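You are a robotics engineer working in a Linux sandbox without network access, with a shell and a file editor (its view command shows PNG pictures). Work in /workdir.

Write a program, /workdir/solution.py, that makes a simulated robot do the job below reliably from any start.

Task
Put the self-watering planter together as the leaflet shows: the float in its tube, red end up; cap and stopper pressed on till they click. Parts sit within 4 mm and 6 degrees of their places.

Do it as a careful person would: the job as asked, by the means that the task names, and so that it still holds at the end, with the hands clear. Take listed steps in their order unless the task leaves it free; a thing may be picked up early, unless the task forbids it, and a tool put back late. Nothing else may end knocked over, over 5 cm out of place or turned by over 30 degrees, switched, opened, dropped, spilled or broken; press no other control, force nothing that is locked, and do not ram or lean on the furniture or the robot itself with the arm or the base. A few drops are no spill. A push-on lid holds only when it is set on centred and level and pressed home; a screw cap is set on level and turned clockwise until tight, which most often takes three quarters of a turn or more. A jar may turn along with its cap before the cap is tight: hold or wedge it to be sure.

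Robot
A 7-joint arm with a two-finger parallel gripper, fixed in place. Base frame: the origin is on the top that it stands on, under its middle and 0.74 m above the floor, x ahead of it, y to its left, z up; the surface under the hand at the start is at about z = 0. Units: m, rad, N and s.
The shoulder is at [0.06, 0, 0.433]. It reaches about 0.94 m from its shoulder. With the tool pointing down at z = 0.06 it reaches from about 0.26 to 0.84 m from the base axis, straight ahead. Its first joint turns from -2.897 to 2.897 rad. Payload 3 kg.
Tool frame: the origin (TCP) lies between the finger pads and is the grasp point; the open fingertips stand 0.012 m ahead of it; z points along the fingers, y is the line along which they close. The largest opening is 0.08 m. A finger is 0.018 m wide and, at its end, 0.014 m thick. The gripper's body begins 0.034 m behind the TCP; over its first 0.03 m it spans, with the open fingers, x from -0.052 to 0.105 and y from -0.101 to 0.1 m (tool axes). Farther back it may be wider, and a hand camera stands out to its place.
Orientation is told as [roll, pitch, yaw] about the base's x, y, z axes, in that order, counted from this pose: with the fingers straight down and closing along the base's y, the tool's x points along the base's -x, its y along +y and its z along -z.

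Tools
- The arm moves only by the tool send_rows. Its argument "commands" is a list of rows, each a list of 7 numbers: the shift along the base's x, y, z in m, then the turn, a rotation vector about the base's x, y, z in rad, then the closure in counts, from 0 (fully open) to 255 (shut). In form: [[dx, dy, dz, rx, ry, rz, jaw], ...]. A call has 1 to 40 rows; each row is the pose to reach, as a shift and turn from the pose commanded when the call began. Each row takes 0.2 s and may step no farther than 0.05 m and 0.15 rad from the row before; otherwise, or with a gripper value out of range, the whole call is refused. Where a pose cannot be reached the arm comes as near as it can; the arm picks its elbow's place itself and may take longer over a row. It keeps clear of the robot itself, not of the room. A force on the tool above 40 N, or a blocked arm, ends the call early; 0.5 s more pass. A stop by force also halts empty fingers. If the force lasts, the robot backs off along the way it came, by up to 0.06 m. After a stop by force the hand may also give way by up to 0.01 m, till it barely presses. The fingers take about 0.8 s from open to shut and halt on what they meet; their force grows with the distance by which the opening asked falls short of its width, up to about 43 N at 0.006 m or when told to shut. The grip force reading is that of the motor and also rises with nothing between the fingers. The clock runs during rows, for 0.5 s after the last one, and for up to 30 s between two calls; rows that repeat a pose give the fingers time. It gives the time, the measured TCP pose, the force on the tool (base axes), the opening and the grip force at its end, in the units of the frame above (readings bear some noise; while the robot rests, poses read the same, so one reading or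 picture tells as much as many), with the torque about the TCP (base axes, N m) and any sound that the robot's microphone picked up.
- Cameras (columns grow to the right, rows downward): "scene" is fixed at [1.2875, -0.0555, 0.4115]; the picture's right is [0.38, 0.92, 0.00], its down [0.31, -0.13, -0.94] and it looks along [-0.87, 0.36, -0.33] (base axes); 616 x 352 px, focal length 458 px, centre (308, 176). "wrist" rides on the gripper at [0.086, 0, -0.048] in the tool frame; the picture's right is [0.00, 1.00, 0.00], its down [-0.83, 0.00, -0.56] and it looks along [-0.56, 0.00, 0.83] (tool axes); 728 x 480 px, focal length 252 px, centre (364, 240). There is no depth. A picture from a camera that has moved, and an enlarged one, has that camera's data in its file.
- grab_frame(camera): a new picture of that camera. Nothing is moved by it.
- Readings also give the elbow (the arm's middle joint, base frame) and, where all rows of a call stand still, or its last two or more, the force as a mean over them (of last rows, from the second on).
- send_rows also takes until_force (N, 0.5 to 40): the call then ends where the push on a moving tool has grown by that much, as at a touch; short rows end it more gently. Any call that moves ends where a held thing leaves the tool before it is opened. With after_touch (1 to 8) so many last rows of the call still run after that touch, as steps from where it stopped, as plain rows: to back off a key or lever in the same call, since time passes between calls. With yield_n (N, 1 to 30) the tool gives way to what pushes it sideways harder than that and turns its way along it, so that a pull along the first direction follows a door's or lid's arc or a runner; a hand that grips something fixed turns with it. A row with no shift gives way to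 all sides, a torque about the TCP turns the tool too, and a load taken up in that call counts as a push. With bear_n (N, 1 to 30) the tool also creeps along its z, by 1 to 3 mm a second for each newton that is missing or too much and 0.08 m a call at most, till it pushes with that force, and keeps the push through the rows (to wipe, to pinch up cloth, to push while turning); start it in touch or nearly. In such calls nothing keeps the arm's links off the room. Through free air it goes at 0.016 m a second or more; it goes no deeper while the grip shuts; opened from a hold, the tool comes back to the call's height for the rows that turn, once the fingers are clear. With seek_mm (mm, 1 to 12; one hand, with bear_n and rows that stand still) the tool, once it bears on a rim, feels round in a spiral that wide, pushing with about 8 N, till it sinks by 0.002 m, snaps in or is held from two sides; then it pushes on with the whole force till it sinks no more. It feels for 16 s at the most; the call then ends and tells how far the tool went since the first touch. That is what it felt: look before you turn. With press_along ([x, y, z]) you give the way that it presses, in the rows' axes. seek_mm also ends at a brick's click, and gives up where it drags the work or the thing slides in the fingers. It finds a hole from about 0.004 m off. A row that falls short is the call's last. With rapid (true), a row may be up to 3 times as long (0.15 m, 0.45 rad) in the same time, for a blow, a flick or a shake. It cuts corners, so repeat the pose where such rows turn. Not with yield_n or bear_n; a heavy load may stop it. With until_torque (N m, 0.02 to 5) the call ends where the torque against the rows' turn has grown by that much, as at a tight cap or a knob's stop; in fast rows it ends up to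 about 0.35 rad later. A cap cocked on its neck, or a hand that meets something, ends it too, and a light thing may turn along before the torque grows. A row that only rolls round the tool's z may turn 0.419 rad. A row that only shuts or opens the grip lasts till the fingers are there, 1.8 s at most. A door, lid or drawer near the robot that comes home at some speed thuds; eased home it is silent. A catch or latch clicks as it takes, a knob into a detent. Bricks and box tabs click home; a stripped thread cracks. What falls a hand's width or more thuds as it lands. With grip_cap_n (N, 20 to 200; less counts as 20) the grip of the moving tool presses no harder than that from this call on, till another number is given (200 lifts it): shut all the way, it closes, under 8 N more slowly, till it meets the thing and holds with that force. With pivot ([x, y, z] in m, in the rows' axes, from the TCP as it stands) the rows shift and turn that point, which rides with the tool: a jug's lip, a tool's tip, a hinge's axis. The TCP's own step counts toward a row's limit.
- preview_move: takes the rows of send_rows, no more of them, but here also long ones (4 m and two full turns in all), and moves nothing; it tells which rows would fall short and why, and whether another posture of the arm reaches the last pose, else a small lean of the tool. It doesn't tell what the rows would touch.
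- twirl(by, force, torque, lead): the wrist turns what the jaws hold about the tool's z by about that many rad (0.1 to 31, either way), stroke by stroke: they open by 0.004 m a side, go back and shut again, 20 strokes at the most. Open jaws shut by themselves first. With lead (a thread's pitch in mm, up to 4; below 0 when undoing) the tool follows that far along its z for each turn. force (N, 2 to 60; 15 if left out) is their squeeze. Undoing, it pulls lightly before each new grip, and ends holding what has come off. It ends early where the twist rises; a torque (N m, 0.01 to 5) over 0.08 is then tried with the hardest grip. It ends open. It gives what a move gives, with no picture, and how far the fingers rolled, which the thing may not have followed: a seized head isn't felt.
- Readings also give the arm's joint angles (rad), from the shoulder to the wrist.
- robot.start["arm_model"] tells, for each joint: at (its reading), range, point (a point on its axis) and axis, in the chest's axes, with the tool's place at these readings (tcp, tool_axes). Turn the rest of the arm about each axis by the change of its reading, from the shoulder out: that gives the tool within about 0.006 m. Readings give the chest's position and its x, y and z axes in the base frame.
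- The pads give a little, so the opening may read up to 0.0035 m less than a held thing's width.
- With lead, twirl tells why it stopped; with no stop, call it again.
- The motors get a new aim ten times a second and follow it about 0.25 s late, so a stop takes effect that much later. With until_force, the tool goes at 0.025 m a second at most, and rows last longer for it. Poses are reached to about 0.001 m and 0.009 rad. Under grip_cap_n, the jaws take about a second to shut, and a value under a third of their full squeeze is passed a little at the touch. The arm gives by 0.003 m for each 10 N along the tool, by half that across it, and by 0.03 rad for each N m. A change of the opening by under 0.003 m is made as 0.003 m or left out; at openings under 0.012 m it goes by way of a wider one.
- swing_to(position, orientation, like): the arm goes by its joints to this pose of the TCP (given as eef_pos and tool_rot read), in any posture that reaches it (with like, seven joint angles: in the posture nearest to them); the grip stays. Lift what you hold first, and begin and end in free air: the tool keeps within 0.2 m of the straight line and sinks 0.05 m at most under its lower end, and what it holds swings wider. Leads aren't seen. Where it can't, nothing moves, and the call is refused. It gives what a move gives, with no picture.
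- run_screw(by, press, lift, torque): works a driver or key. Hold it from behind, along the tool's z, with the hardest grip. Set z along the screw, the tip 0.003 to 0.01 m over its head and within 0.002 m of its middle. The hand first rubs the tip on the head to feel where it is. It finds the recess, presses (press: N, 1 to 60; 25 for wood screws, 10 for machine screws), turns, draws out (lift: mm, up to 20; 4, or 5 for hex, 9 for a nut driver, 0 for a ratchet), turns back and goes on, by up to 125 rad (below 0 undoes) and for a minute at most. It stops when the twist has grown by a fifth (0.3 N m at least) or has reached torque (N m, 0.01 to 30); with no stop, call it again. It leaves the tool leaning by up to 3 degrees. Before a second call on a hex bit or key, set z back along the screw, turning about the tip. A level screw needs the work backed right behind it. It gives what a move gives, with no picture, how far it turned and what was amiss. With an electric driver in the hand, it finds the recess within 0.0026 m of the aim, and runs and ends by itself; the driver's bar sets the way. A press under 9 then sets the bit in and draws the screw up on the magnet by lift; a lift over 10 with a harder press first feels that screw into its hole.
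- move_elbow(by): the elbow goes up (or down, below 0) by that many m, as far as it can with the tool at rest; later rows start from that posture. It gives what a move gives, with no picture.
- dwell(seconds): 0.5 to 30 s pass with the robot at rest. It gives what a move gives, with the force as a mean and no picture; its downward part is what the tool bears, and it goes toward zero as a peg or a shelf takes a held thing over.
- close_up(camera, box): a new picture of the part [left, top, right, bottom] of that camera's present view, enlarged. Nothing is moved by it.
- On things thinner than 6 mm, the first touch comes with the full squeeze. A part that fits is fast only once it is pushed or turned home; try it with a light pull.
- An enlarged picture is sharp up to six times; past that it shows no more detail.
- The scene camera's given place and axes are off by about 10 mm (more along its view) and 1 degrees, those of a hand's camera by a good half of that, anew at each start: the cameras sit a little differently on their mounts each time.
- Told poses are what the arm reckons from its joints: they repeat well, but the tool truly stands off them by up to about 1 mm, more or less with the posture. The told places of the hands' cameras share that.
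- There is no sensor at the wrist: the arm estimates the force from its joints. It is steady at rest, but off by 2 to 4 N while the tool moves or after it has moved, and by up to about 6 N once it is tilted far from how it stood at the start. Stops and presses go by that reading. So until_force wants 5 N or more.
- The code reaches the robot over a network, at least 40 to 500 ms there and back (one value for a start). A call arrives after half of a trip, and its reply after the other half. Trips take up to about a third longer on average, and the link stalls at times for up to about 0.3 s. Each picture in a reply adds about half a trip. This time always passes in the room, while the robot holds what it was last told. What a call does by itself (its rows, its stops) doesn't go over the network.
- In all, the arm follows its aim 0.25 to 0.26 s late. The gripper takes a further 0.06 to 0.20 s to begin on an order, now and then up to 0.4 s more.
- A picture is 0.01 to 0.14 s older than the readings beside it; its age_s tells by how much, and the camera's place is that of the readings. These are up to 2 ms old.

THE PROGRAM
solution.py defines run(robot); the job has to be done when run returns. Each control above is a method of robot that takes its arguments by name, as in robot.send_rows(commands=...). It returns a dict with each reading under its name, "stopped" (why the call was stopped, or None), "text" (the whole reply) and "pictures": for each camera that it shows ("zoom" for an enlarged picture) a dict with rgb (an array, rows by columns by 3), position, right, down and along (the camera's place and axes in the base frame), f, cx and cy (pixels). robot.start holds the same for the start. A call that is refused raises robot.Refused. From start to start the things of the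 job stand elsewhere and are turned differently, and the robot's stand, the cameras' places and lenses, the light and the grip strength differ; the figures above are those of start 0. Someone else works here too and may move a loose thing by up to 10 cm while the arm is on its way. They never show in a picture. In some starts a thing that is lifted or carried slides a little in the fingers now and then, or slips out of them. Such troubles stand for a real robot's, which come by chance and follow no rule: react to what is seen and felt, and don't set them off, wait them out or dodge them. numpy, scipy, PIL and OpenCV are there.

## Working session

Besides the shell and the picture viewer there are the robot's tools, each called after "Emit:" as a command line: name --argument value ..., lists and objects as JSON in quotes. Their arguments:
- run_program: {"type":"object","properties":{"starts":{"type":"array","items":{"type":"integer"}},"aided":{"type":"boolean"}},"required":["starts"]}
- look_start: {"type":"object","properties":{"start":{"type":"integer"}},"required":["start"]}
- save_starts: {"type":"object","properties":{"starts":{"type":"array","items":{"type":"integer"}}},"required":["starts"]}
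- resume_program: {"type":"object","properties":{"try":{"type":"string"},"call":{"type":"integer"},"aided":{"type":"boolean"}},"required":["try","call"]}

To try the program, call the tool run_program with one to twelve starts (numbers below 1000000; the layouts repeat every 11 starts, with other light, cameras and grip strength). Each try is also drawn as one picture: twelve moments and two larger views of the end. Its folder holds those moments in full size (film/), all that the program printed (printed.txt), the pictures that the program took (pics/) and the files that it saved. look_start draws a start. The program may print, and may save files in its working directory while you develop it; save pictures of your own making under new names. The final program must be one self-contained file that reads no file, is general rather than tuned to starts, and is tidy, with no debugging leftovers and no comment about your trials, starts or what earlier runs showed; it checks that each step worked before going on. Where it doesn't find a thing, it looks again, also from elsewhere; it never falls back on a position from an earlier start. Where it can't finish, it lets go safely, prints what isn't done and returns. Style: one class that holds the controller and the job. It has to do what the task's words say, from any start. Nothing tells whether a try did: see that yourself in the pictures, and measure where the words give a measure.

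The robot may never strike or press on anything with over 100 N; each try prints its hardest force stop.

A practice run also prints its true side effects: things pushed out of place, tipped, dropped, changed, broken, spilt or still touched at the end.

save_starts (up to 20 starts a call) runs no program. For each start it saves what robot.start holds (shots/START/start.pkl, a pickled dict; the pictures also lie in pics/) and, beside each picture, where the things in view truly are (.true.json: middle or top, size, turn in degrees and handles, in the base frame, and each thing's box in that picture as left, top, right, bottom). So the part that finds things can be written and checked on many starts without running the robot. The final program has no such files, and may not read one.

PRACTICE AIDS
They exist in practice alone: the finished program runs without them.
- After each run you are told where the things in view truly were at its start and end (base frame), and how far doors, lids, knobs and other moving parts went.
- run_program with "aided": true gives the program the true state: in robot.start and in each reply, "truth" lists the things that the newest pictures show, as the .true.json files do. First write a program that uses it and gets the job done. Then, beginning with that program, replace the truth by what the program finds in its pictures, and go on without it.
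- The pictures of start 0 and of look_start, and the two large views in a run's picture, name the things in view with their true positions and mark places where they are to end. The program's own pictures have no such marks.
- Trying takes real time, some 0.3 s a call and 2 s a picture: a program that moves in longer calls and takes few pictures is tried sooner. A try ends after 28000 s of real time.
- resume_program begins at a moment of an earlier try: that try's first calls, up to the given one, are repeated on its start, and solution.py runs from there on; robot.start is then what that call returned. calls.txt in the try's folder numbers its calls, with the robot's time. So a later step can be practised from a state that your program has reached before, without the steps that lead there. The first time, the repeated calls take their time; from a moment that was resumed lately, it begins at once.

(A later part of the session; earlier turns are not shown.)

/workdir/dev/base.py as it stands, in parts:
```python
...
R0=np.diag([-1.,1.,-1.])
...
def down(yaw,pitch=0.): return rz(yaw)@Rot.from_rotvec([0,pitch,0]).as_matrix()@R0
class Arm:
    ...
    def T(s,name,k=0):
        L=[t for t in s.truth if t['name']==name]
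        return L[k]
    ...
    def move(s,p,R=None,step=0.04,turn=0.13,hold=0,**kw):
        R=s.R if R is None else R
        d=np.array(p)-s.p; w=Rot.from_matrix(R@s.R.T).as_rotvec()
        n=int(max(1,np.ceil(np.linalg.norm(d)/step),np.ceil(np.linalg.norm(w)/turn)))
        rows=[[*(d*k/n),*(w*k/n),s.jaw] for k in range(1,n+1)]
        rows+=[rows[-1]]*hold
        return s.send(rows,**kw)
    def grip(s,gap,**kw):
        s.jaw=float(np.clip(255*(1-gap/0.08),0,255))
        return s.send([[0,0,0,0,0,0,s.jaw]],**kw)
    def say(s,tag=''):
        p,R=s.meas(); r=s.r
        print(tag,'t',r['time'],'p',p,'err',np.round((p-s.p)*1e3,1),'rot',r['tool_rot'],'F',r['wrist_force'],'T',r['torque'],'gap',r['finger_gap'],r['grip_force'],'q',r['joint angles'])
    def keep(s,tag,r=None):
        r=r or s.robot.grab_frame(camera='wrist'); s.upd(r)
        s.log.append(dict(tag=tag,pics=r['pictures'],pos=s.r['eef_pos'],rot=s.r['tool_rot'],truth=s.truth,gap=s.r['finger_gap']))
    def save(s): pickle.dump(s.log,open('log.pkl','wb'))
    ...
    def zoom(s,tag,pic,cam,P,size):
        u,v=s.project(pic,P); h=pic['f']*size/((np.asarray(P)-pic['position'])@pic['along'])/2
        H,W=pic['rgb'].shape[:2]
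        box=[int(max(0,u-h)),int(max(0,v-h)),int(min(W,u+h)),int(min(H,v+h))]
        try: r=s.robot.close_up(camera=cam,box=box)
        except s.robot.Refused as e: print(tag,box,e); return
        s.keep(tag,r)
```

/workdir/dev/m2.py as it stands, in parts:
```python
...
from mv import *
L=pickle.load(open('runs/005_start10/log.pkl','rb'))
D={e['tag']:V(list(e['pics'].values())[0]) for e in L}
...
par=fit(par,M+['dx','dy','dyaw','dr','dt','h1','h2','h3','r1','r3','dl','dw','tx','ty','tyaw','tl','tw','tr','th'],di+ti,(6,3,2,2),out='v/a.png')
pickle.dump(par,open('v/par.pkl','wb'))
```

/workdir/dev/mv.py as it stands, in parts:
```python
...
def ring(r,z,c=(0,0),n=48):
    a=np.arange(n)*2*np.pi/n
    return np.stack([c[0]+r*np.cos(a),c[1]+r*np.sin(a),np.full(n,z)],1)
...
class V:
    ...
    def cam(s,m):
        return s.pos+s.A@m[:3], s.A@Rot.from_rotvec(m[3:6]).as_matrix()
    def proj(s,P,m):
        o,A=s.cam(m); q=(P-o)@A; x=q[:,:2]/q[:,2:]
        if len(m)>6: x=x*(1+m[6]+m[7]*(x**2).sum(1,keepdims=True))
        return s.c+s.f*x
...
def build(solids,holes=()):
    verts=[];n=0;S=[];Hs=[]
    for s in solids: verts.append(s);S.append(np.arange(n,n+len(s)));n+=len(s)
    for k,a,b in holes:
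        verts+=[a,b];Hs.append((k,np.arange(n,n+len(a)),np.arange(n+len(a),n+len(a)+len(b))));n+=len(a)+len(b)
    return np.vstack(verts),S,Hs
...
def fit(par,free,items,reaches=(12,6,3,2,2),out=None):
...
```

View /workdir/v/a.png

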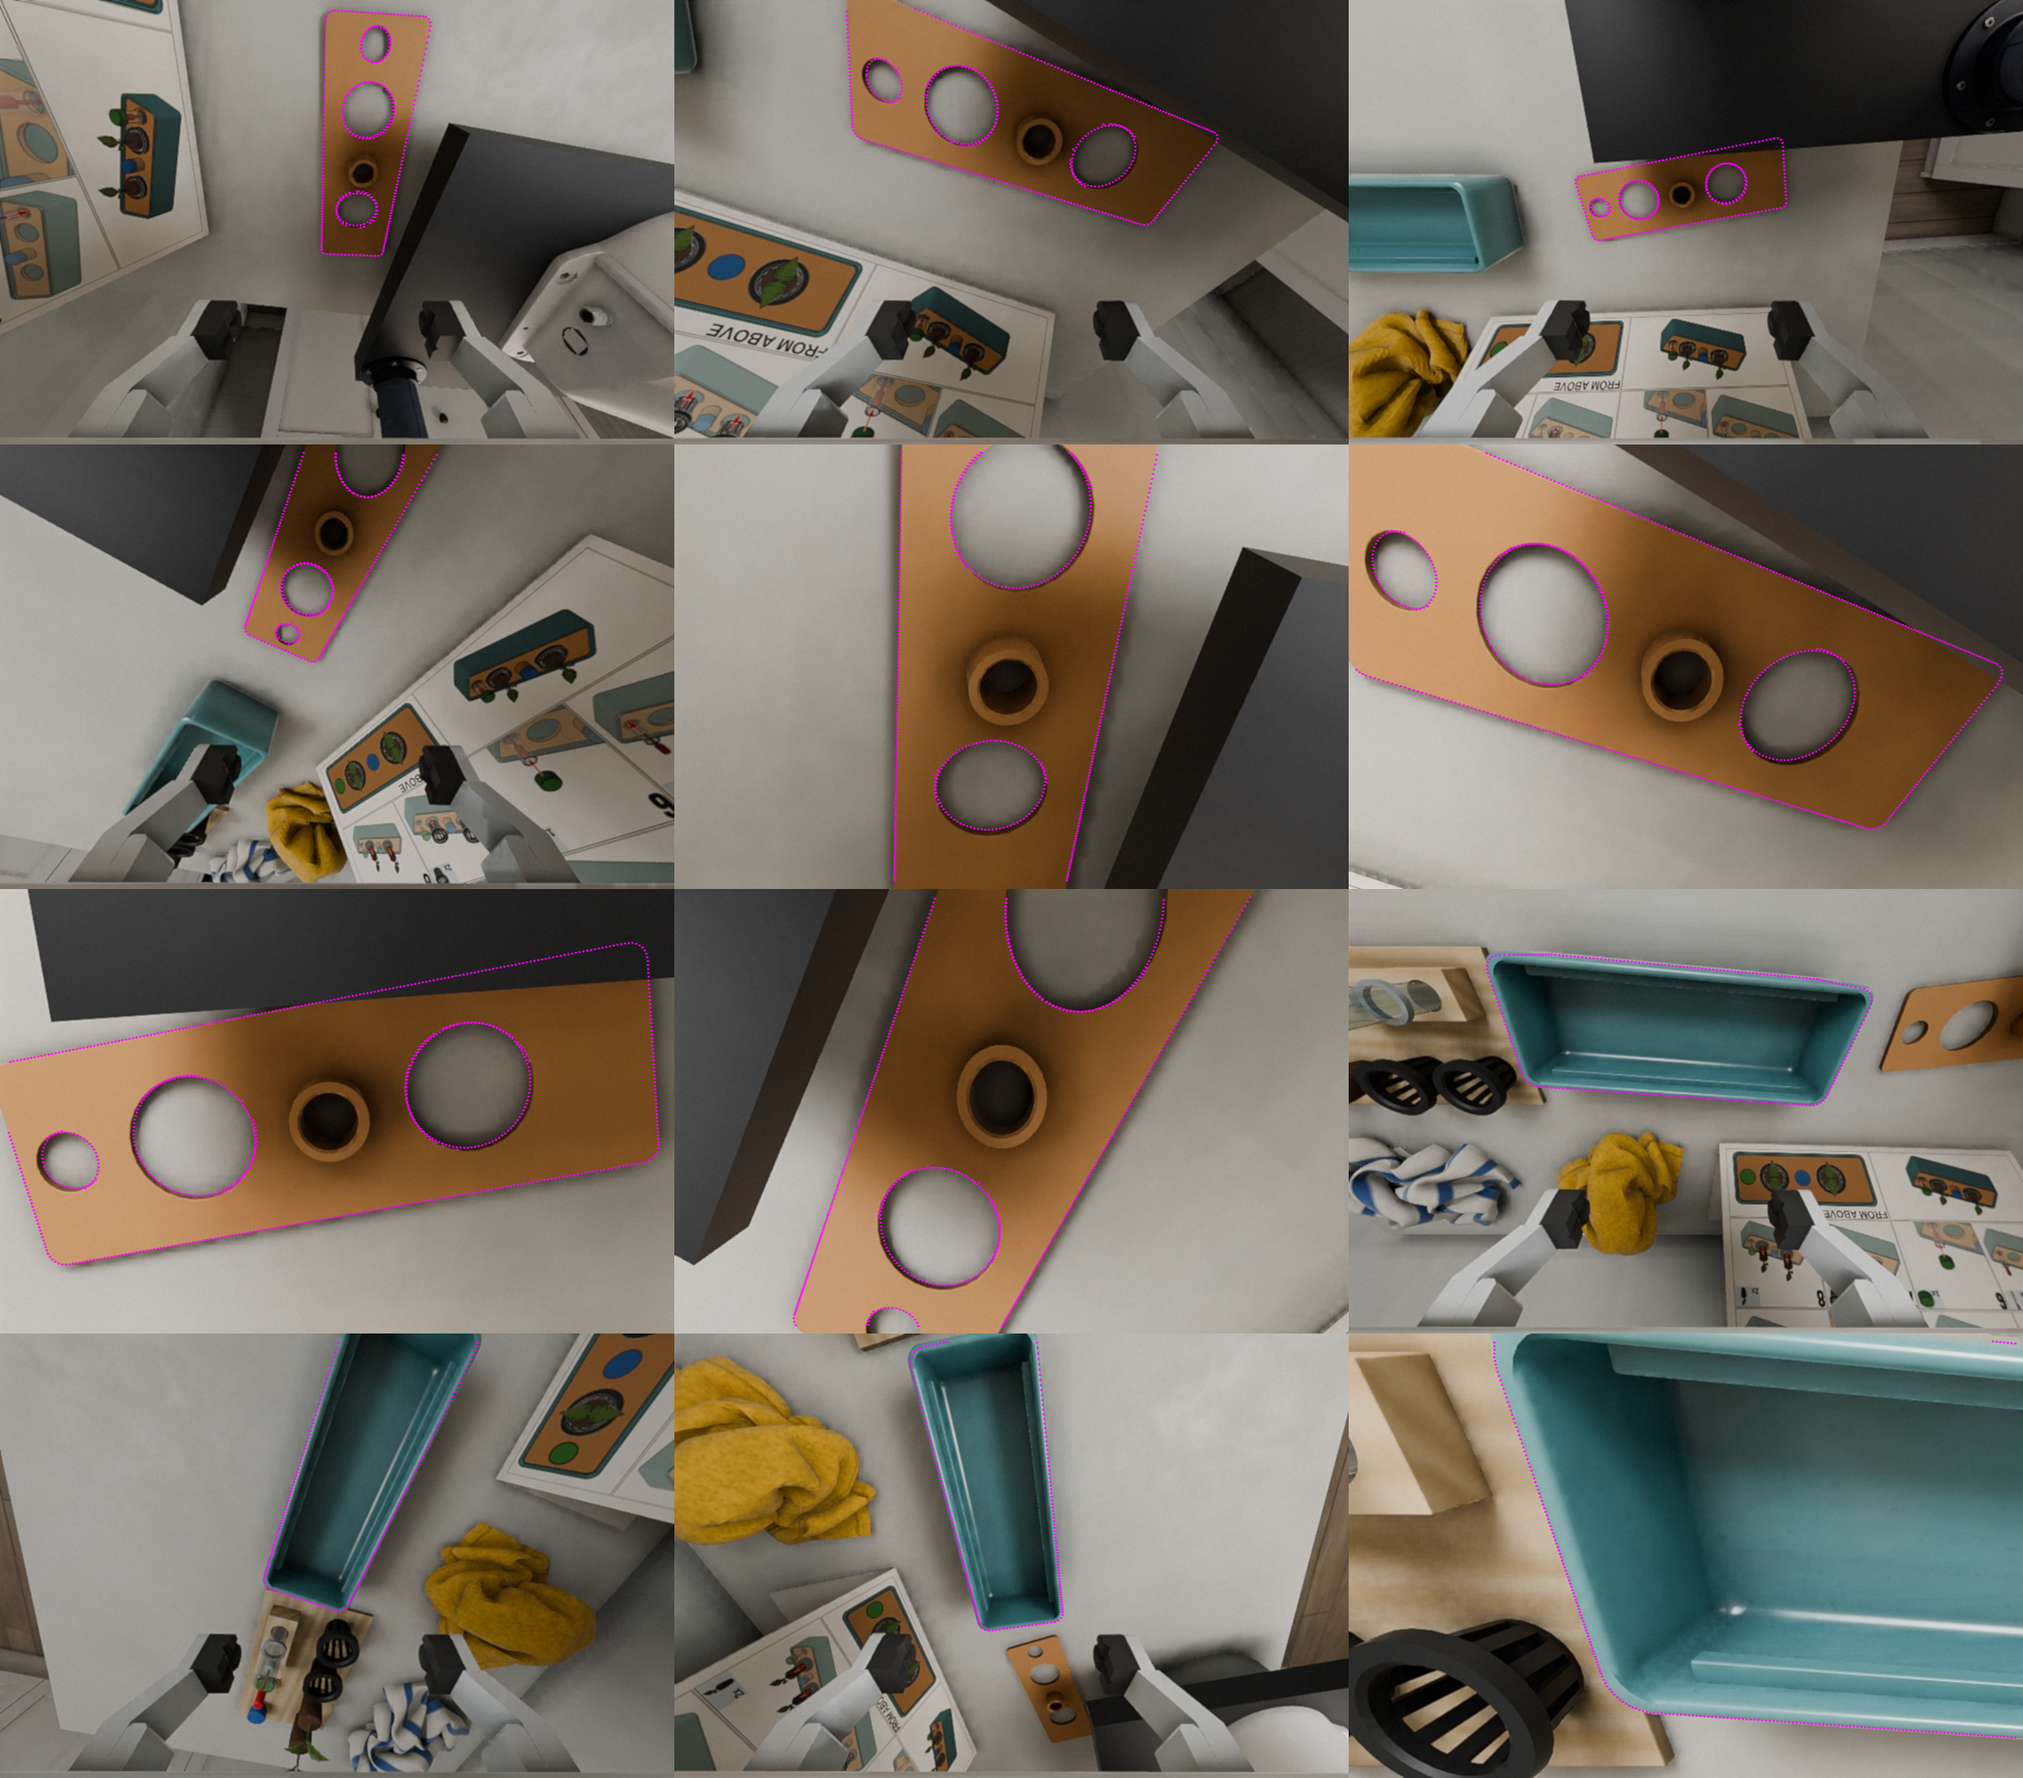

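```bash
cd /workdir; cat > dev/m3.py <<'E'
import sys; sys.path.insert(0,'dev')
from mv import *
L=pickle.load(open('runs/005_start10/log.pkl','rb'))
D={e['tag']:V(list(e['pics'].values())[0]) for e in L}
par=pickle.load(open('v/par.pkl','rb'))
m=np.array([par[k] for k in('mx','my','mz','rx','ry','rz')])
def ray(v,u):
    o,A=v.cam(m); d=A@np.r_[(np.array(u)-v.c)/v.f,1]; return o,d/np.linalg.norm(d)
def tri(L):
    A=0;b=0
    for t,u in L:
        o,d=ray(D[t],u); M=np.eye(3)-np.outer(d,d); A=A+M;b=b+M@o
    return np.linalg.solve(A,b)
k=2184/2044
c=lambda x,y,col,row:(x*k-728*col,y*k-480*row)
print('plate top corner',tri([('dz0',c(1315,583,1,1)),('dz2',c(51,1032,0,2)),('dz3',c(701,1277,1,2)),('d3',c(203,611,0,1))]))
print('plate low corner',tri([('dz0',c(1256,553,1,1)),('dz3',c(756,1238,1,2)),('d3',c(228,594,0,1))]))
# side-on rectified views of round parts: plane through the axis facing the camera
def side(v,c,w,z0,z1,s=6000):
    o,A=v.cam(m); d=np.array(c[:2])-o[:2]; d/=np.linalg.norm(d); e=np.array([d[1],-d[0],0])
    xs=(np.arange(int(w*s))+.5)/s-w/2; zs=z1-(np.arange(int((z1-z0)*s))+.5)/s
    X,Z=np.meshgrid(xs,zs); P=np.array([c[0],c[1],0])+X[...,None]*e+Z[...,None]*[0,0,1]
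    uv=v.proj(P.reshape(-1,3),m).reshape(*X.shape,2).astype('f4')
    im=cv2.remap(v.rgb.astype('u1'),uv,None,cv2.INTER_CUBIC)
    for k in range(-20,40):
        x=int((k*0.005+w/2)*s); cv2.line(im,(x,0),(x,8 if k%2 else 18),(255,0,255),1)
        y=int((z1-k*0.005)*s); cv2.line(im,(0,y),(8 if k%2 else 18,y),(255,0,255),1)
        if k%2==0: cv2.putText(im,str(k*5),(20,y+4),0,.4,(255,0,255))
    return im
ims=[side(D[t],c,w,-.01,.13) for t,c,w in [('w_tube',(.645,.234),.05),('w_float',(.705,.234),.04),('w_plug',(.838,.314),.06),('w_stop',(.835,.234),.05),('w_cap',(.77,.234),.05),('w_float',(.707,.314),.07)]]
cv2.imwrite('v/a.png',np.hstack(ims)[:,:,::-1])
def lathe(pr,x,y,z): return np.vstack([ring(r,h+z,(x,y)) for r,h in pr])
par.update(sx=.835,sy=.235,sr=.0155,sh=.024,sb=.010,sp=.0105,sc=.001,cx=.77,cy=.235,cr=.015,ch=.014,cc=.001,z0=.009,
  fx=.705,fy=.235,fr=.006,fh=.088,fb=.070,fs=.002,fc=.002,px=.838,py=.315,p2x=.775,p2y=.315,pr0=.014,pr1=.0185,ph=.055,pc=.002,pm=.04,prm=.0175,
  bx=.635,by=.315,b2x=.707,b2y=.315,br=.029,bh=.046,bb=.038,br0=.018,br1=.024)
def stop(p): return build([lathe([(p['sr']-p['sc'],p['sb']),(p['sr'],p['sb']+p['sc']),(p['sr'],p['sh']-p['sc']),(p['sr']-p['sc'],p['sh'])],p['sx'],p['sy'],p['z0']),lathe([(p['sp']-.001,0),(p['sp'],.001),(p['sp'],p['sb'])],p['sx'],p['sy'],p['z0'])])
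def cap(p): return build([lathe([(p['cr'],0),(p['cr'],p['ch']-p['cc']),(p['cr']-p['cc'],p['ch'])],p['cx'],p['cy'],p['z0'])])
def flo(p): return build([lathe([(p['fr']-.001,p['fb']),(p['fr'],p['fb']+.001),(p['fr'],p['fh']-p['fc']),(p['fr']-p['fc'],p['fh'])],p['fx'],p['fy'],p['z0']),lathe([(p['fs'],.04),(p['fs'],p['fb'])],p['fx'],p['fy'],p['z0'])])
def plug(p,k=''): return build([lathe([(p['pr0']-.001,0),(p['pr0'],.001),(p['prm'],p['pm']),(p['pr1'],p['ph']-p['pc']),(p['pr1']-p['pc'],p['ph'])],p['p'+k+'x'],p['p'+k+'y'],p['z0'])])
def plug2(p): return plug(p,'2')
def bas(p,k=''): return build([lathe([(p['br'],p['bb']),(p['br'],p['bh'])],p['b'+k+'x'],p['b'+k+'y'],p['z0']),lathe([(p['br0'],0),(p['br1'],p['bb'])],p['b'+k+'x'],p['b'+k+'y'],p['z0'])])
def bas2(p): return bas(p,'2')
R=(6,3,2,2)
par=fit(par,['sx','sy','sr','sh','sb','sp'],[(D[t],stop,'blue') for t in['w_stop','side1','side2','top2']],R)
par=fit(par,['cx','cy','cr','ch'],[(D[t],cap,'green') for t in['w_cap','w_float','side1','side2','top2']],R)
par=fit(par,['fx','fy','fr','fh','fb','fs','fc'],[(D[t],flo,'red') for t in['w_tube','w_float','side1','side2','top2','top1']],R)
pi=[(D[t],f,'soil') for t in['w_plug','w_plug2','side1','top2'] for f in (plug,plug2)]
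par=fit(par,['px','py','p2x','p2y','pr0','pr1','ph','prm'],pi,R)
bi=[(D[t],f,'black') for t in['w_tube','w_float','w_bask','w_bask2','tz0','tz1'] for f in (bas,bas2)]
par=fit(par,['bx','by','b2x','b2y','br','bh','bb','br0','br1'],bi,R)
fit(par,['bx'],[(D['w_stop'],stop,'blue'),(D['w_cap'],cap,'green'),(D['w_float'],flo,'red'),pi[0],bi[3],bi[9]],(2,),out='v/b.png')
pickle.dump(par,open('v/par2.pkl','wb'))
E
time python3 dev/m3.py
```

```text
plate top corner [0.14672987 0.21443837 0.09959543]
plate low corner [0.14634367 0.21459289 0.06595687]
n 171 med 0.176 sx=833.72(0.01) sy=231.95(0.09) sr=15.24(0.02) sh=23.64(0.04) sb=9.08(0.07) sp=9.60(0.06)
n 185 med 0.483 cx=768.75(0.08) cy=234.39(0.18) cr=15.18(0.08) ch=12.86(0.10)
n 205 med 0.185 fx=703.53(0.02) fy=233.80(0.07) fr=6.02(0.02) fh=87.24(0.12) fb=68.45(0.08) fs=2.16(0.02) fc=0.99(0.18)
n 418 med 0.307 px=836.59(0.05) py=314.01(0.04) p2x=773.80(0.04) p2y=313.89(0.06) pr0=14.37(0.05) pr1=18.17(0.04) ph=52.97(0.05) prm=18.60(0.05)
n 987 med 0.329 bx=634.15(0.02) by=314.01(0.03) b2x=706.16(0.02) b2y=313.90(0.02) br=28.83(0.02) bh=45.14(0.06) bb=34.79(0.12) br0=18.84(0.05) br1=22.28(0.15)
n 516 med 0.23 bx=634.15(0.00)
real	0m1.874s
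user	0m1.905s
sys	0m0.364s
```

View /workdir/v/a.png

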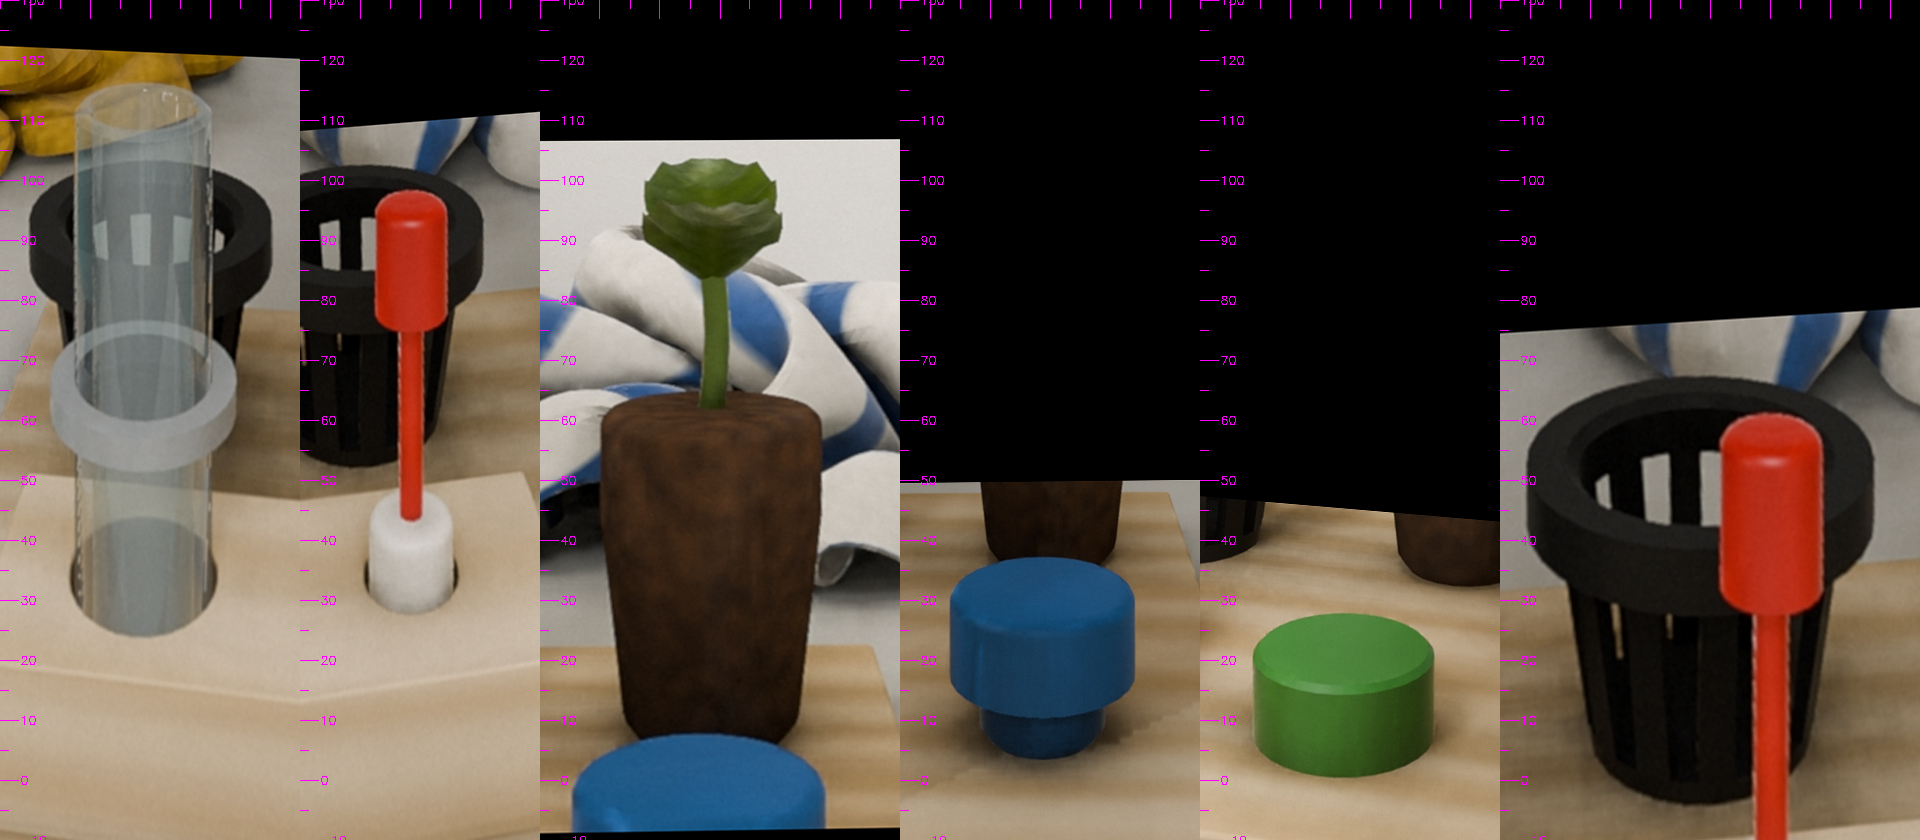

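View /workdir/v/b.png

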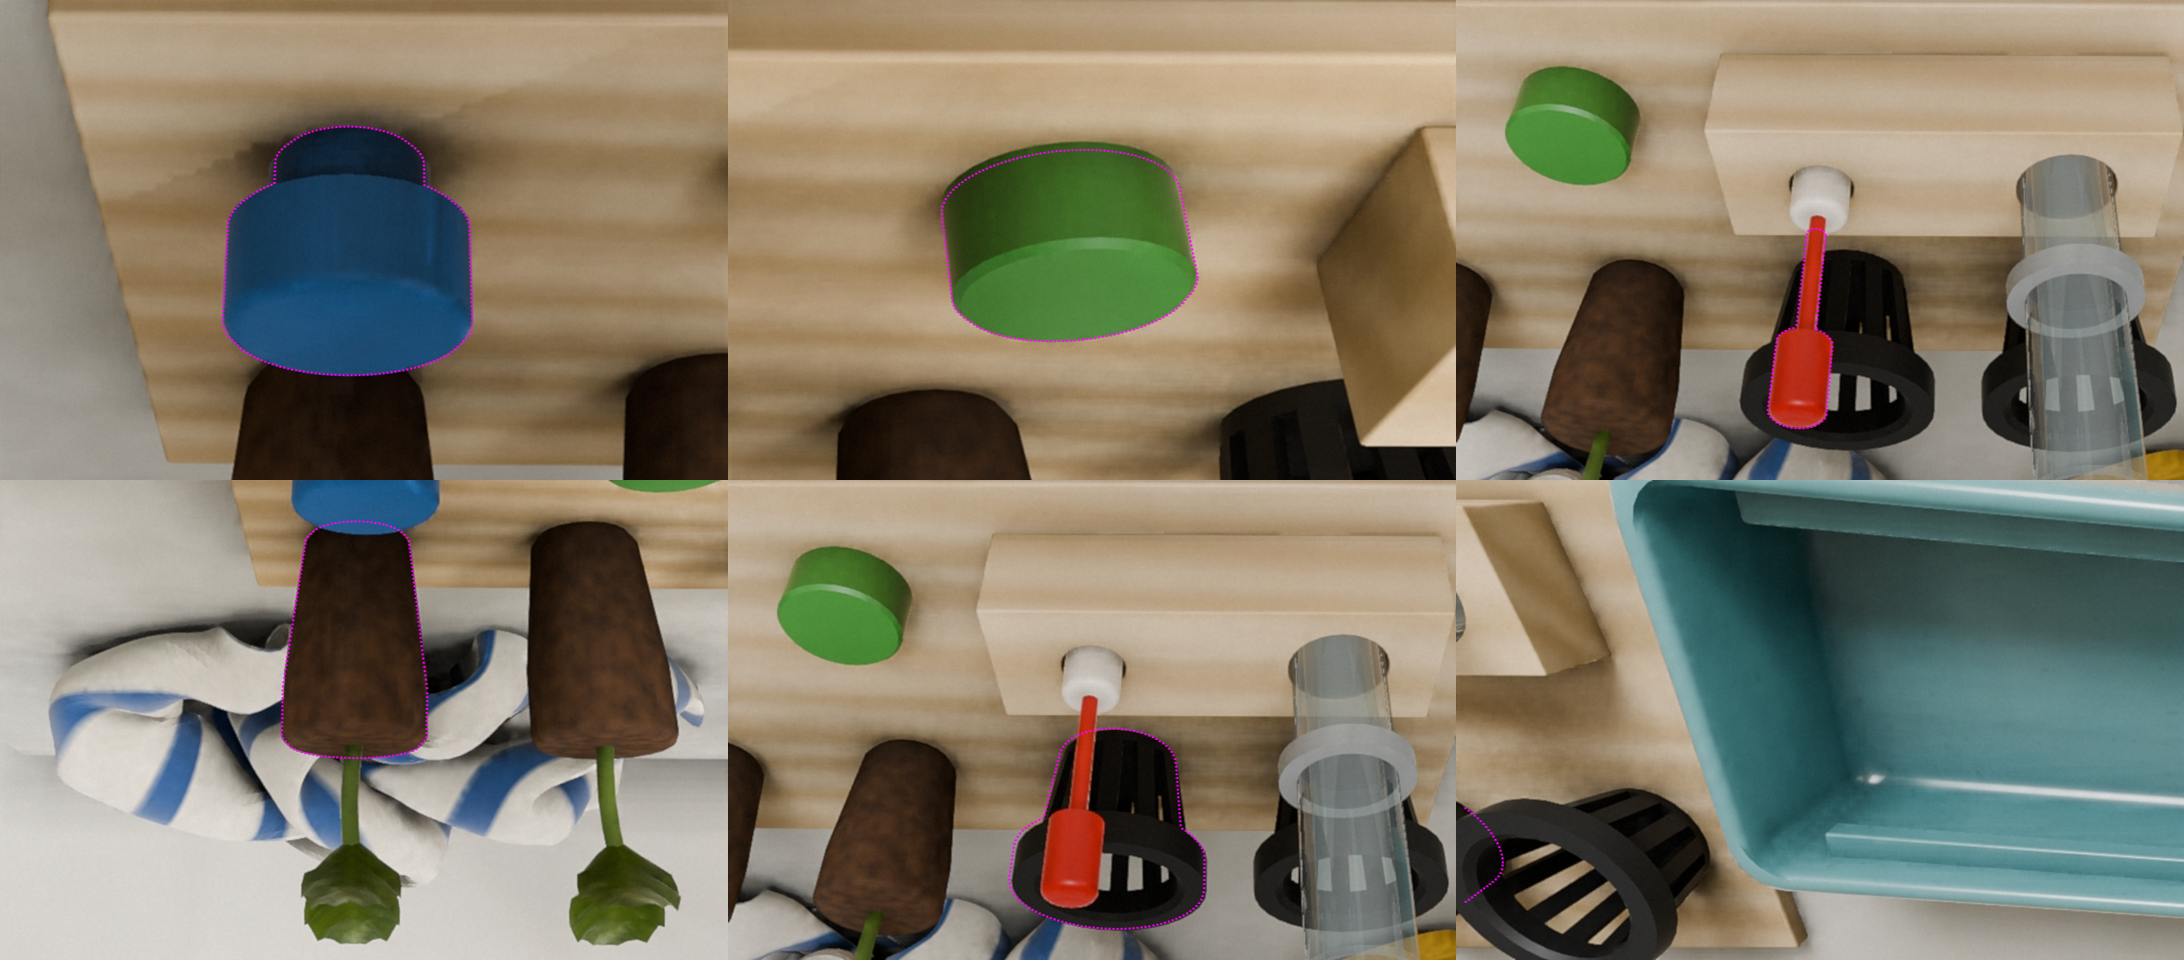

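```bash
cd /workdir; cat > dev/e3.py <<'E'
def run(robot):
    a=Arm(robot)
    sc=robot.start['pictures']['scene']
    c=sc['position']; P=np.array([0.62,-0.02,0.33]); az=np.arctan2(c[1]-P[1],c[0]-P[0])
    for i,(yaw,gap) in enumerate([(az+np.pi/2,0.08),(az,0.08),(az,0.03),(az+np.pi,0.0)]):
        a.move(P-[0,0,0.12],down(yaw),hold=2); a.grip(gap); a.say()
        a.zoom('hand%d'%i,sc,'scene',P-[0,0,0.04],.26)
        a.zoom('fing%d'%i,sc,'scene',P-[0,0,0.115],.11)
        a.keep('w%d'%i)
    a.grip(0.08)
    a.move([0.4,0.1,0.35],down(np.pi),hold=2); a.keep('p0')
    a.move([0.2,0.33,0.35],down(np.pi+0.7),hold=2); a.keep('p1')
    a.move([-0.05,0.36,0.35],down(np.pi+1.3),hold=2); a.keep('p2');a.say()
    for yaw,ln in [(4.71,0),(4.71,0.15),(4.71,0.3)]:
        R=down(yaw,-ln); d=np.array([0.08,0.261,0.019])-a.p; w=Rot.from_matrix(R@a.R.T).as_rotvec()
        r=robot.preview_move(commands=[[*(d+[0,0.06,0.15]),*w,0],[*(d+[0,0.03,0.05]),*w,0],[*d,*w,0]])
        print({k:v for k,v in r.items() if k!='truth'})
    a.save()
E
cat dev/base.py dev/e3.py > solution.py
```

```text
(no output)
```

Emit:
run_program --starts '[10]' --aided true

```text
start 10: the program ran to its end; ended at 29 s after 30 calls; force stops 0; side effects: none; picture: runs/006_start10/film.png
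truly, at the start (base frame, m): planter trough middle [0.427, 0.263, 0.035], turned -5.0 degrees; planter deck middle [0.08, 0.261, 0.012], turned 7.0 degrees; gauge tube middle [0.645, 0.235, 0.061], turned 0.0 degrees; gauge float middle [0.705, 0.235, 0.053], turned 0.0 degrees; net basket middle [0.635, 0.315, 0.032], turned 0.0 degrees; seedling plug middle [0.775, 0.315, 0.056], turned 0.0 degrees; net basket middle [0.707, 0.315, 0.032], turned 0.0 degrees; seedling plug middle [0.838, 0.315, 0.056], turned 0.0 degrees; filler stopper middle [0.835, 0.235, 0.021], turned 0.0 degrees; gauge cap middle [0.77, 0.235, 0.016], turned 0.0 degrees
truly, at the end (base frame, m): planter trough middle [0.427, 0.263, 0.035], turned -5.0 degrees; planter deck middle [0.08, 0.261, 0.012], turned 7.0 degrees; gauge tube middle [0.645, 0.235, 0.061], turned 0.0 degrees; gauge float middle [0.705, 0.235, 0.053], turned 0.0 degrees; net basket middle [0.635, 0.315, 0.032], turned 0.0 degrees; seedling plug middle [0.775, 0.315, 0.056], turned 0.0 degrees; net basket middle [0.707, 0.315, 0.032], turned 0.0 degrees; seedling plug middle [0.838, 0.315, 0.056], turned 0.0 degrees; filler stopper middle [0.835, 0.235, 0.021], turned 0.0 degrees; gauge cap middle [0.77, 0.235, 0.016], turned 0.0 degrees; planter leaflet middle [0.171, 0.529, 0.133], turned -2.0 degrees
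 t 3.4 p [ 0.6203 -0.02    0.2099] err [ 0.3 -0.  -0.1] rot [-0.002, -0.002, 0.965] F [0.9, 3.2, 0.6] T [-0.27, 0.04, -0.01] gap 0.08 0.1 q [0.682, 0.51, -0.705, 2.159, 0.548, 0.653, -1.374]
 t 8.2 p [ 0.6202 -0.0201  0.2097] err [ 0.2 -0.1 -0.3] rot [0.002, -0.002, -0.604] F [0.5, 2.7, -0.5] T [-0.4, -0.06, 0.01] gap 0.08 0.2 q [0.913, 0.658, -0.951, 2.133, 0.805, 0.763, 0.037]
 t 11.0 p [ 0.6202 -0.0201  0.2096] err [ 0.2 -0.1 -0.4] rot [0.002, -0.002, -0.604] F [0.5, 2.6, -0.4] T [-0.4, -0.06, 0.01] gap 0.0298 0.0 q [0.913, 0.658, -0.951, 2.133, 0.805, 0.763, 0.037]
 t 18.7 p [ 0.6204 -0.0198  0.2101] err [0.4 0.2 0.1] rot [0.002, 0.002, 2.536] F [0.4, 2.6, -1.2] T [-0.32, 0.09, 0.03] gap 0.0 34.0 q [0.384, 0.421, -0.408, 2.176, 0.288, 0.595, -2.768]
 t 28.4 p [-0.0504  0.3602  0.3499] err [-0.4  0.2 -0.1] rot [0.002, 0.002, -1.841] F [1.5, 0.6, -0.9] T [-0.05, 0.19, 0.12] gap 0.0797 0.1 q [1.574, -0.428, 0.307, 2.719, 0.166, 0.838, -2.698]
{'stopped': None, 'text': "would fall short: row 3 (row 3: the arm would meet the robot's body; short by 0.015 m and 0.0 rad; no clear posture reaches the last pose from here; it does with the tool turned by [-0.192, -0.192, 0.0] rad about the base axes)", 'would fall short': "row 3 (row 3: the arm would meet the robot's body; short by 0.015 m and 0.0 rad; no clear posture reaches the last pose from here; it does with the tool turned by [-0.192, -0.192, 0.0] rad about the base axes)", 'pictures': {}}
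{'stopped': None, 'text': 'every row is in reach', 'every row is in reach': '', 'pictures': {}}
{'stopped': None, 'text': 'every row is in reach', 'every row is in reach': '', 'pictures': {}}
```

```bash
cd /workdir; cat runs/006*/printed.txt | tail -5 | cut -c1-1500; cat > dev/m4.py <<'E'
import sys; sys.path.insert(0,'dev')
from mv import *
from base import R0
L=pickle.load(open('runs/006_start10/log.pkl','rb'))
E={e['tag']:e for e in L}
def plane(t,ax,w,z0,z1,s,off=(0,0)):
    e=E[t]; v=V(list(e['pics'].values())[0]); R=Rot.from_euler('xyz',e['rot']).as_matrix()@R0
    xs=(np.arange(int(w*s))+.5)/s-w/2; zs=z0+(np.arange(int((z1-z0)*s))+.5)/s
    X,Z=np.meshgrid(xs,zs); P=np.array(e['pos'])+X[...,None]*R[:,ax]+Z[...,None]*R[:,2]
    uv=v.proj(P.reshape(-1,3),np.zeros(6)).reshape(*X.shape,2).astype('f4')+np.array(off,'f4')*v.f/483.6
    im=cv2.remap(v.rgb.astype('u1'),uv.astype('f4'),None,cv2.INTER_CUBIC)
    for k in range(-30,30):
        x=int((k*0.01+w/2)*s); cv2.line(im,(x,0),(x,8 if k%5 else 2000),(255,0,255),1)
        y=int((k*0.01-z0)*s); cv2.line(im,(0,y),(8 if k%5 else 2000,y),(255,0,255),1)
    return im
off=(-5.5,-13)
top=np.hstack([plane(t,ax,.26,-.2,.04,2400,off) for t,ax in [('hand0',0),('hand1',1),('hand3',1)]])
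bot=np.hstack([plane(t,ax,.13,-.05,.03,4800,off) for t,ax in [('fing0',0),('fing1',1),('fing2',1)]])
cv2.imwrite('v/a.png',np.vstack([top,bot])[:,:,::-1])
par=pickle.load(open('v/par.pkl','rb'));m=np.array([par[k] for k in('mx','my','mz','rx','ry','rz')])
ims=[]
for t in['p0','p1','p2']:
    v=V(E[t]['pics']['wrist']); s=900
    X,Y=np.meshgrid(np.arange(630)/s-.4,.35-np.arange(630)/s); P=np.stack([X,Y,X*0+.0996],-1)
    im=cv2.remap(v.rgb.astype('u1'),v.proj(P.reshape(-1,3),m).reshape(630,630,2).astype('f4'),None,cv2.INTER_LINEAR)
    for k in range(-4,4):
        cv2.line(im,(int((k*.1+.4)*s),0),(int((k*.1+.4)*s),700),(255,0,255) if k else (0,255,0));cv2.line(im,(0,int((.35-k*.1)*s)),(700,int((.35-k*.1)*s)),(255,0,255) if k else (0,255,0))
    ims.append(im)
cv2.imwrite('v/b.png',np.hstack(ims)[:,:,::-1])
E
python3 dev/m4.py
```

```text
 t 18.7 p [ 0.6204 -0.0198  0.2101] err [0.4 0.2 0.1] rot [0.002, 0.002, 2.536] F [0.4, 2.6, -1.2] T [-0.32, 0.09, 0.03] gap 0.0 34.0 q [0.384, 0.421, -0.408, 2.176, 0.288, 0.595, -2.768]
 t 28.4 p [-0.0504  0.3602  0.3499] err [-0.4  0.2 -0.1] rot [0.002, 0.002, -1.841] F [1.5, 0.6, -0.9] T [-0.05, 0.19, 0.12] gap 0.0797 0.1 q [1.574, -0.428, 0.307, 2.719, 0.166, 0.838, -2.698]
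{'stopped': None, 'text': "would fall short: row 3 (row 3: the arm would meet the robot's body; short by 0.015 m and 0.0 rad; no clear posture reaches the last pose from here; it does with the tool turned by [-0.192, -0.192, 0.0] rad about the base axes)", 'would fall short': "row 3 (row 3: the arm would meet the robot's body; short by 0.015 m and 0.0 rad; no clear posture reaches the last pose from here; it does with the tool turned by [-0.192, -0.192, 0.0] rad about the base axes)", 'pictures': {}}
{'stopped': None, 'text': 'every row is in reach', 'every row is in reach': '', 'pictures': {}}
{'stopped': None, 'text': 'every row is in reach', 'every row is in reach': '', 'pictures': {}}
```

View /workdir/v/a.png

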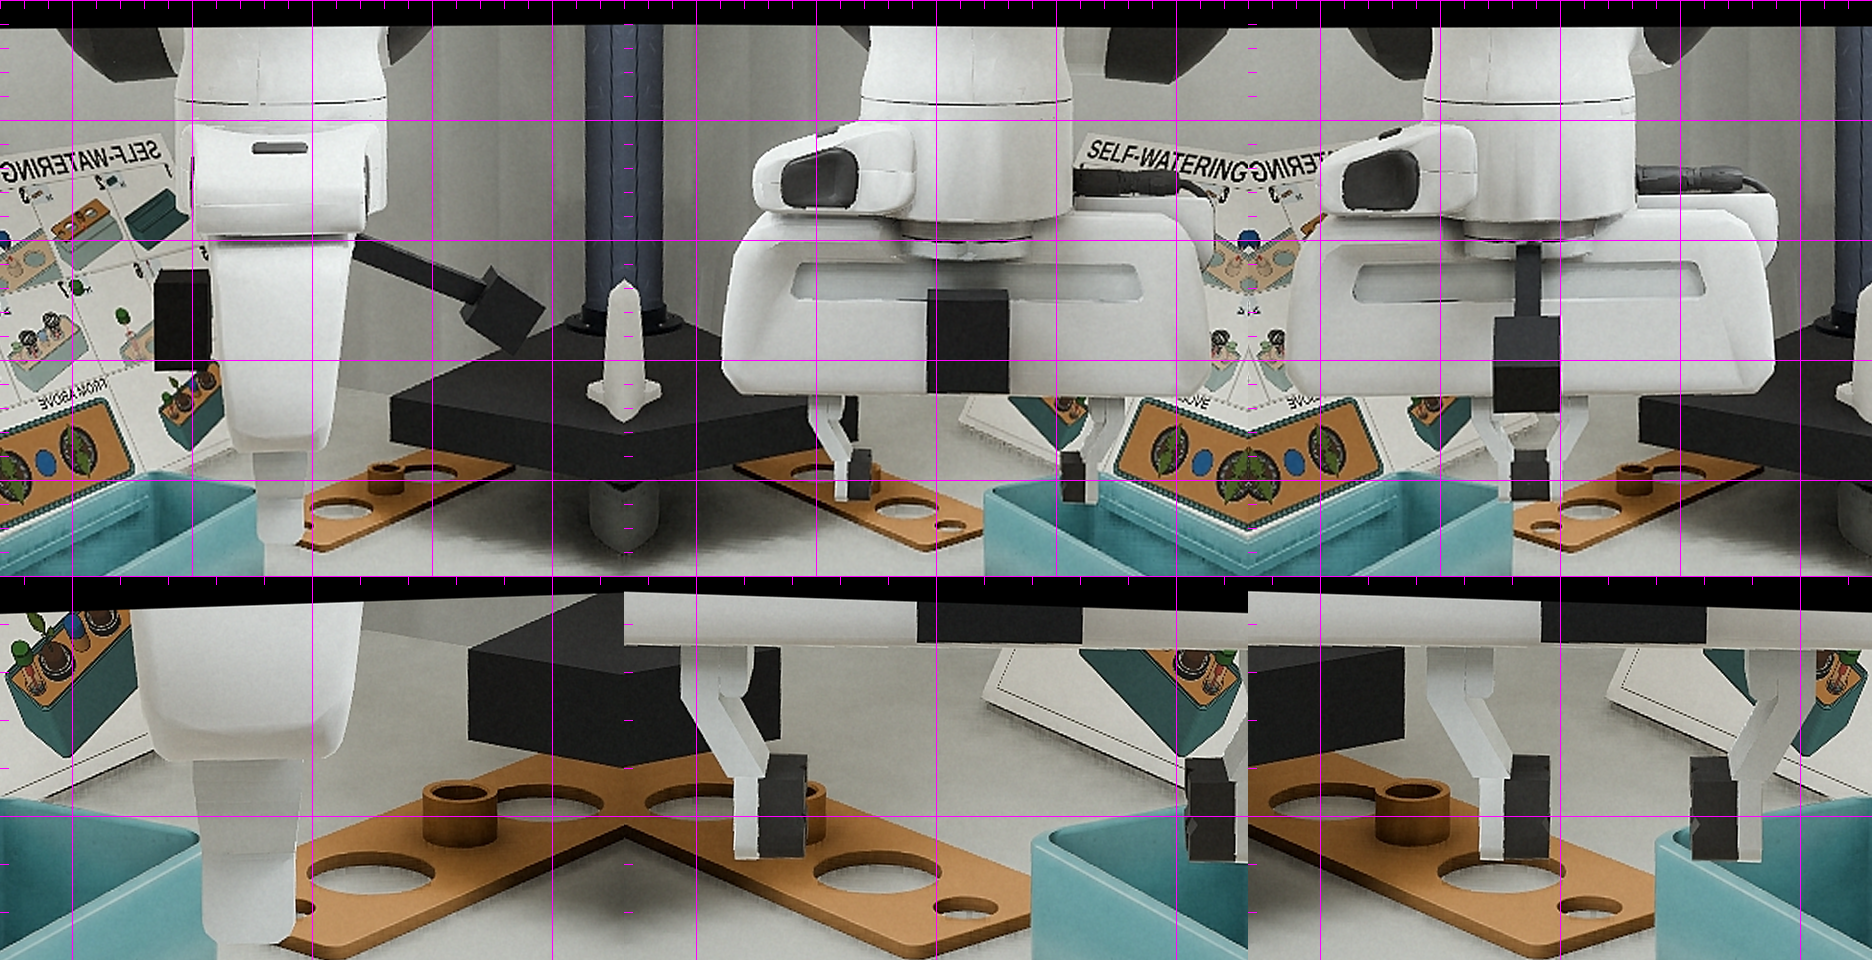

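View /workdir/v/b.png

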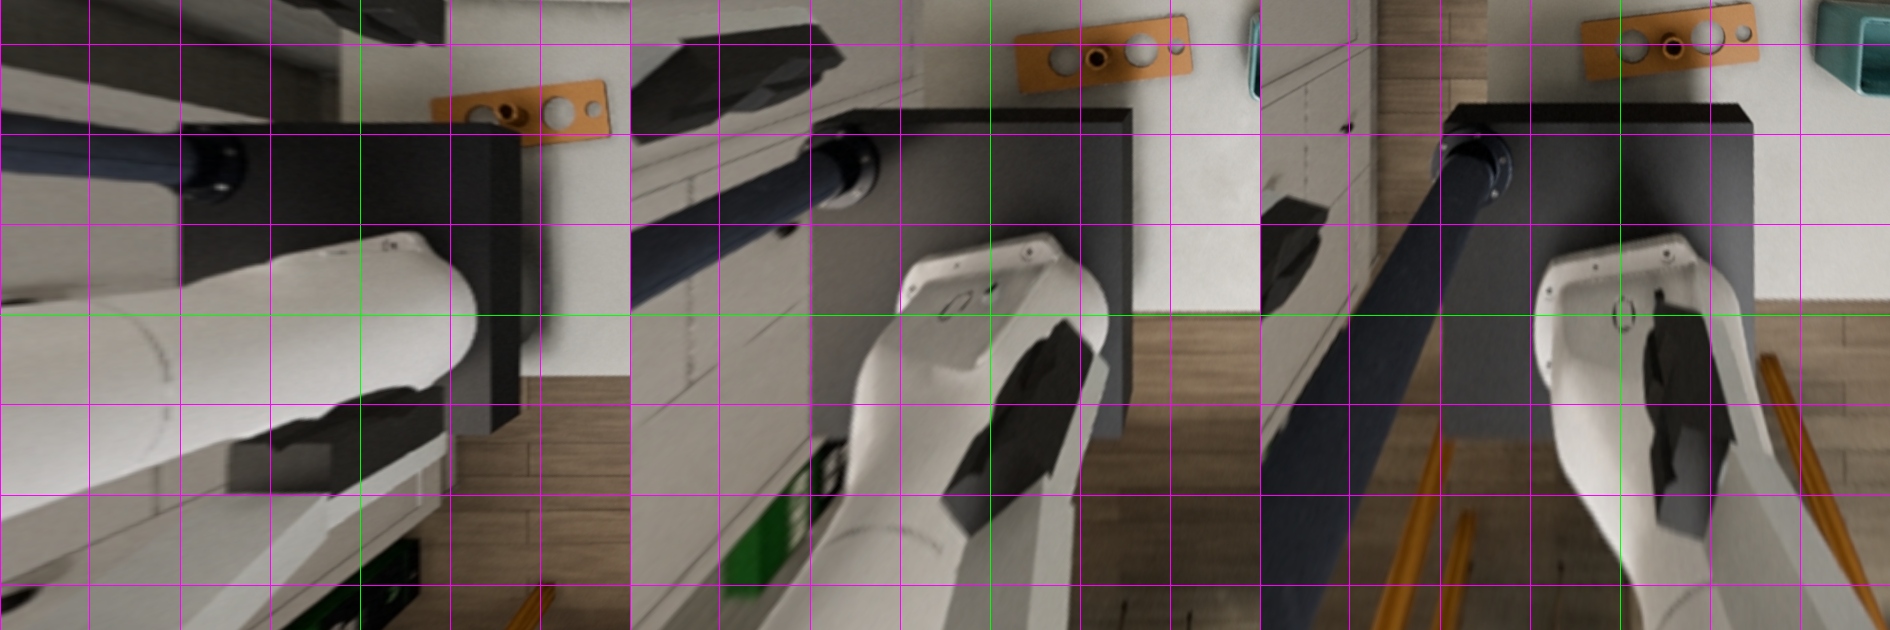

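```bash
cd /workdir; cat > dev/e4.py <<'E'
def run(robot):
    a=Arm(robot)
    sc=robot.start['pictures']['scene']
    deck=np.array(a.T('planter deck')['centre']); dy=np.radians(a.T('planter deck')['yaw']); ex=np.array([np.cos(dy),np.sin(dy),0])
    a.zoom('deck',sc,'scene',deck+[0,0,.1],.5)
    a.move([0.1,0.42,0.35],down(1.7),hold=2); a.say()
    a.move([0.1,0.42,0.35],down(3.0),hold=2); a.keep('a');a.say()
    a.move([0.1,0.42,0.45],down(3.6,-0.9),hold=2); a.keep('b');a.say()
    a.move([0.0,0.42,0.35],down(3.6,0),hold=2); a.say()
    a.move([-0.12,0.38,0.25],down(4.4,0),hold=2); a.keep('c');a.say()
    for s,z in[(0,0.019),(0.066,0.013),(0.12,0.017)]:
      for yaw in [4.2,4.6,5.0,5.4,5.8]:
        for ln in [0.2,0.5]:
            R=down(yaw,-ln); P=deck+s*ex; P[2]=z; d=P-a.p; w=Rot.from_matrix(R@a.R.T).as_rotvec()
            r=robot.preview_move(commands=[[*(d-0.15*R[:,2]),*w,0],[*d,*w,0]])
            print(s,yaw,ln,r['text'])
    a.save()
E
cat dev/base.py dev/e4.py > solution.py
```

```text
(no output)
```

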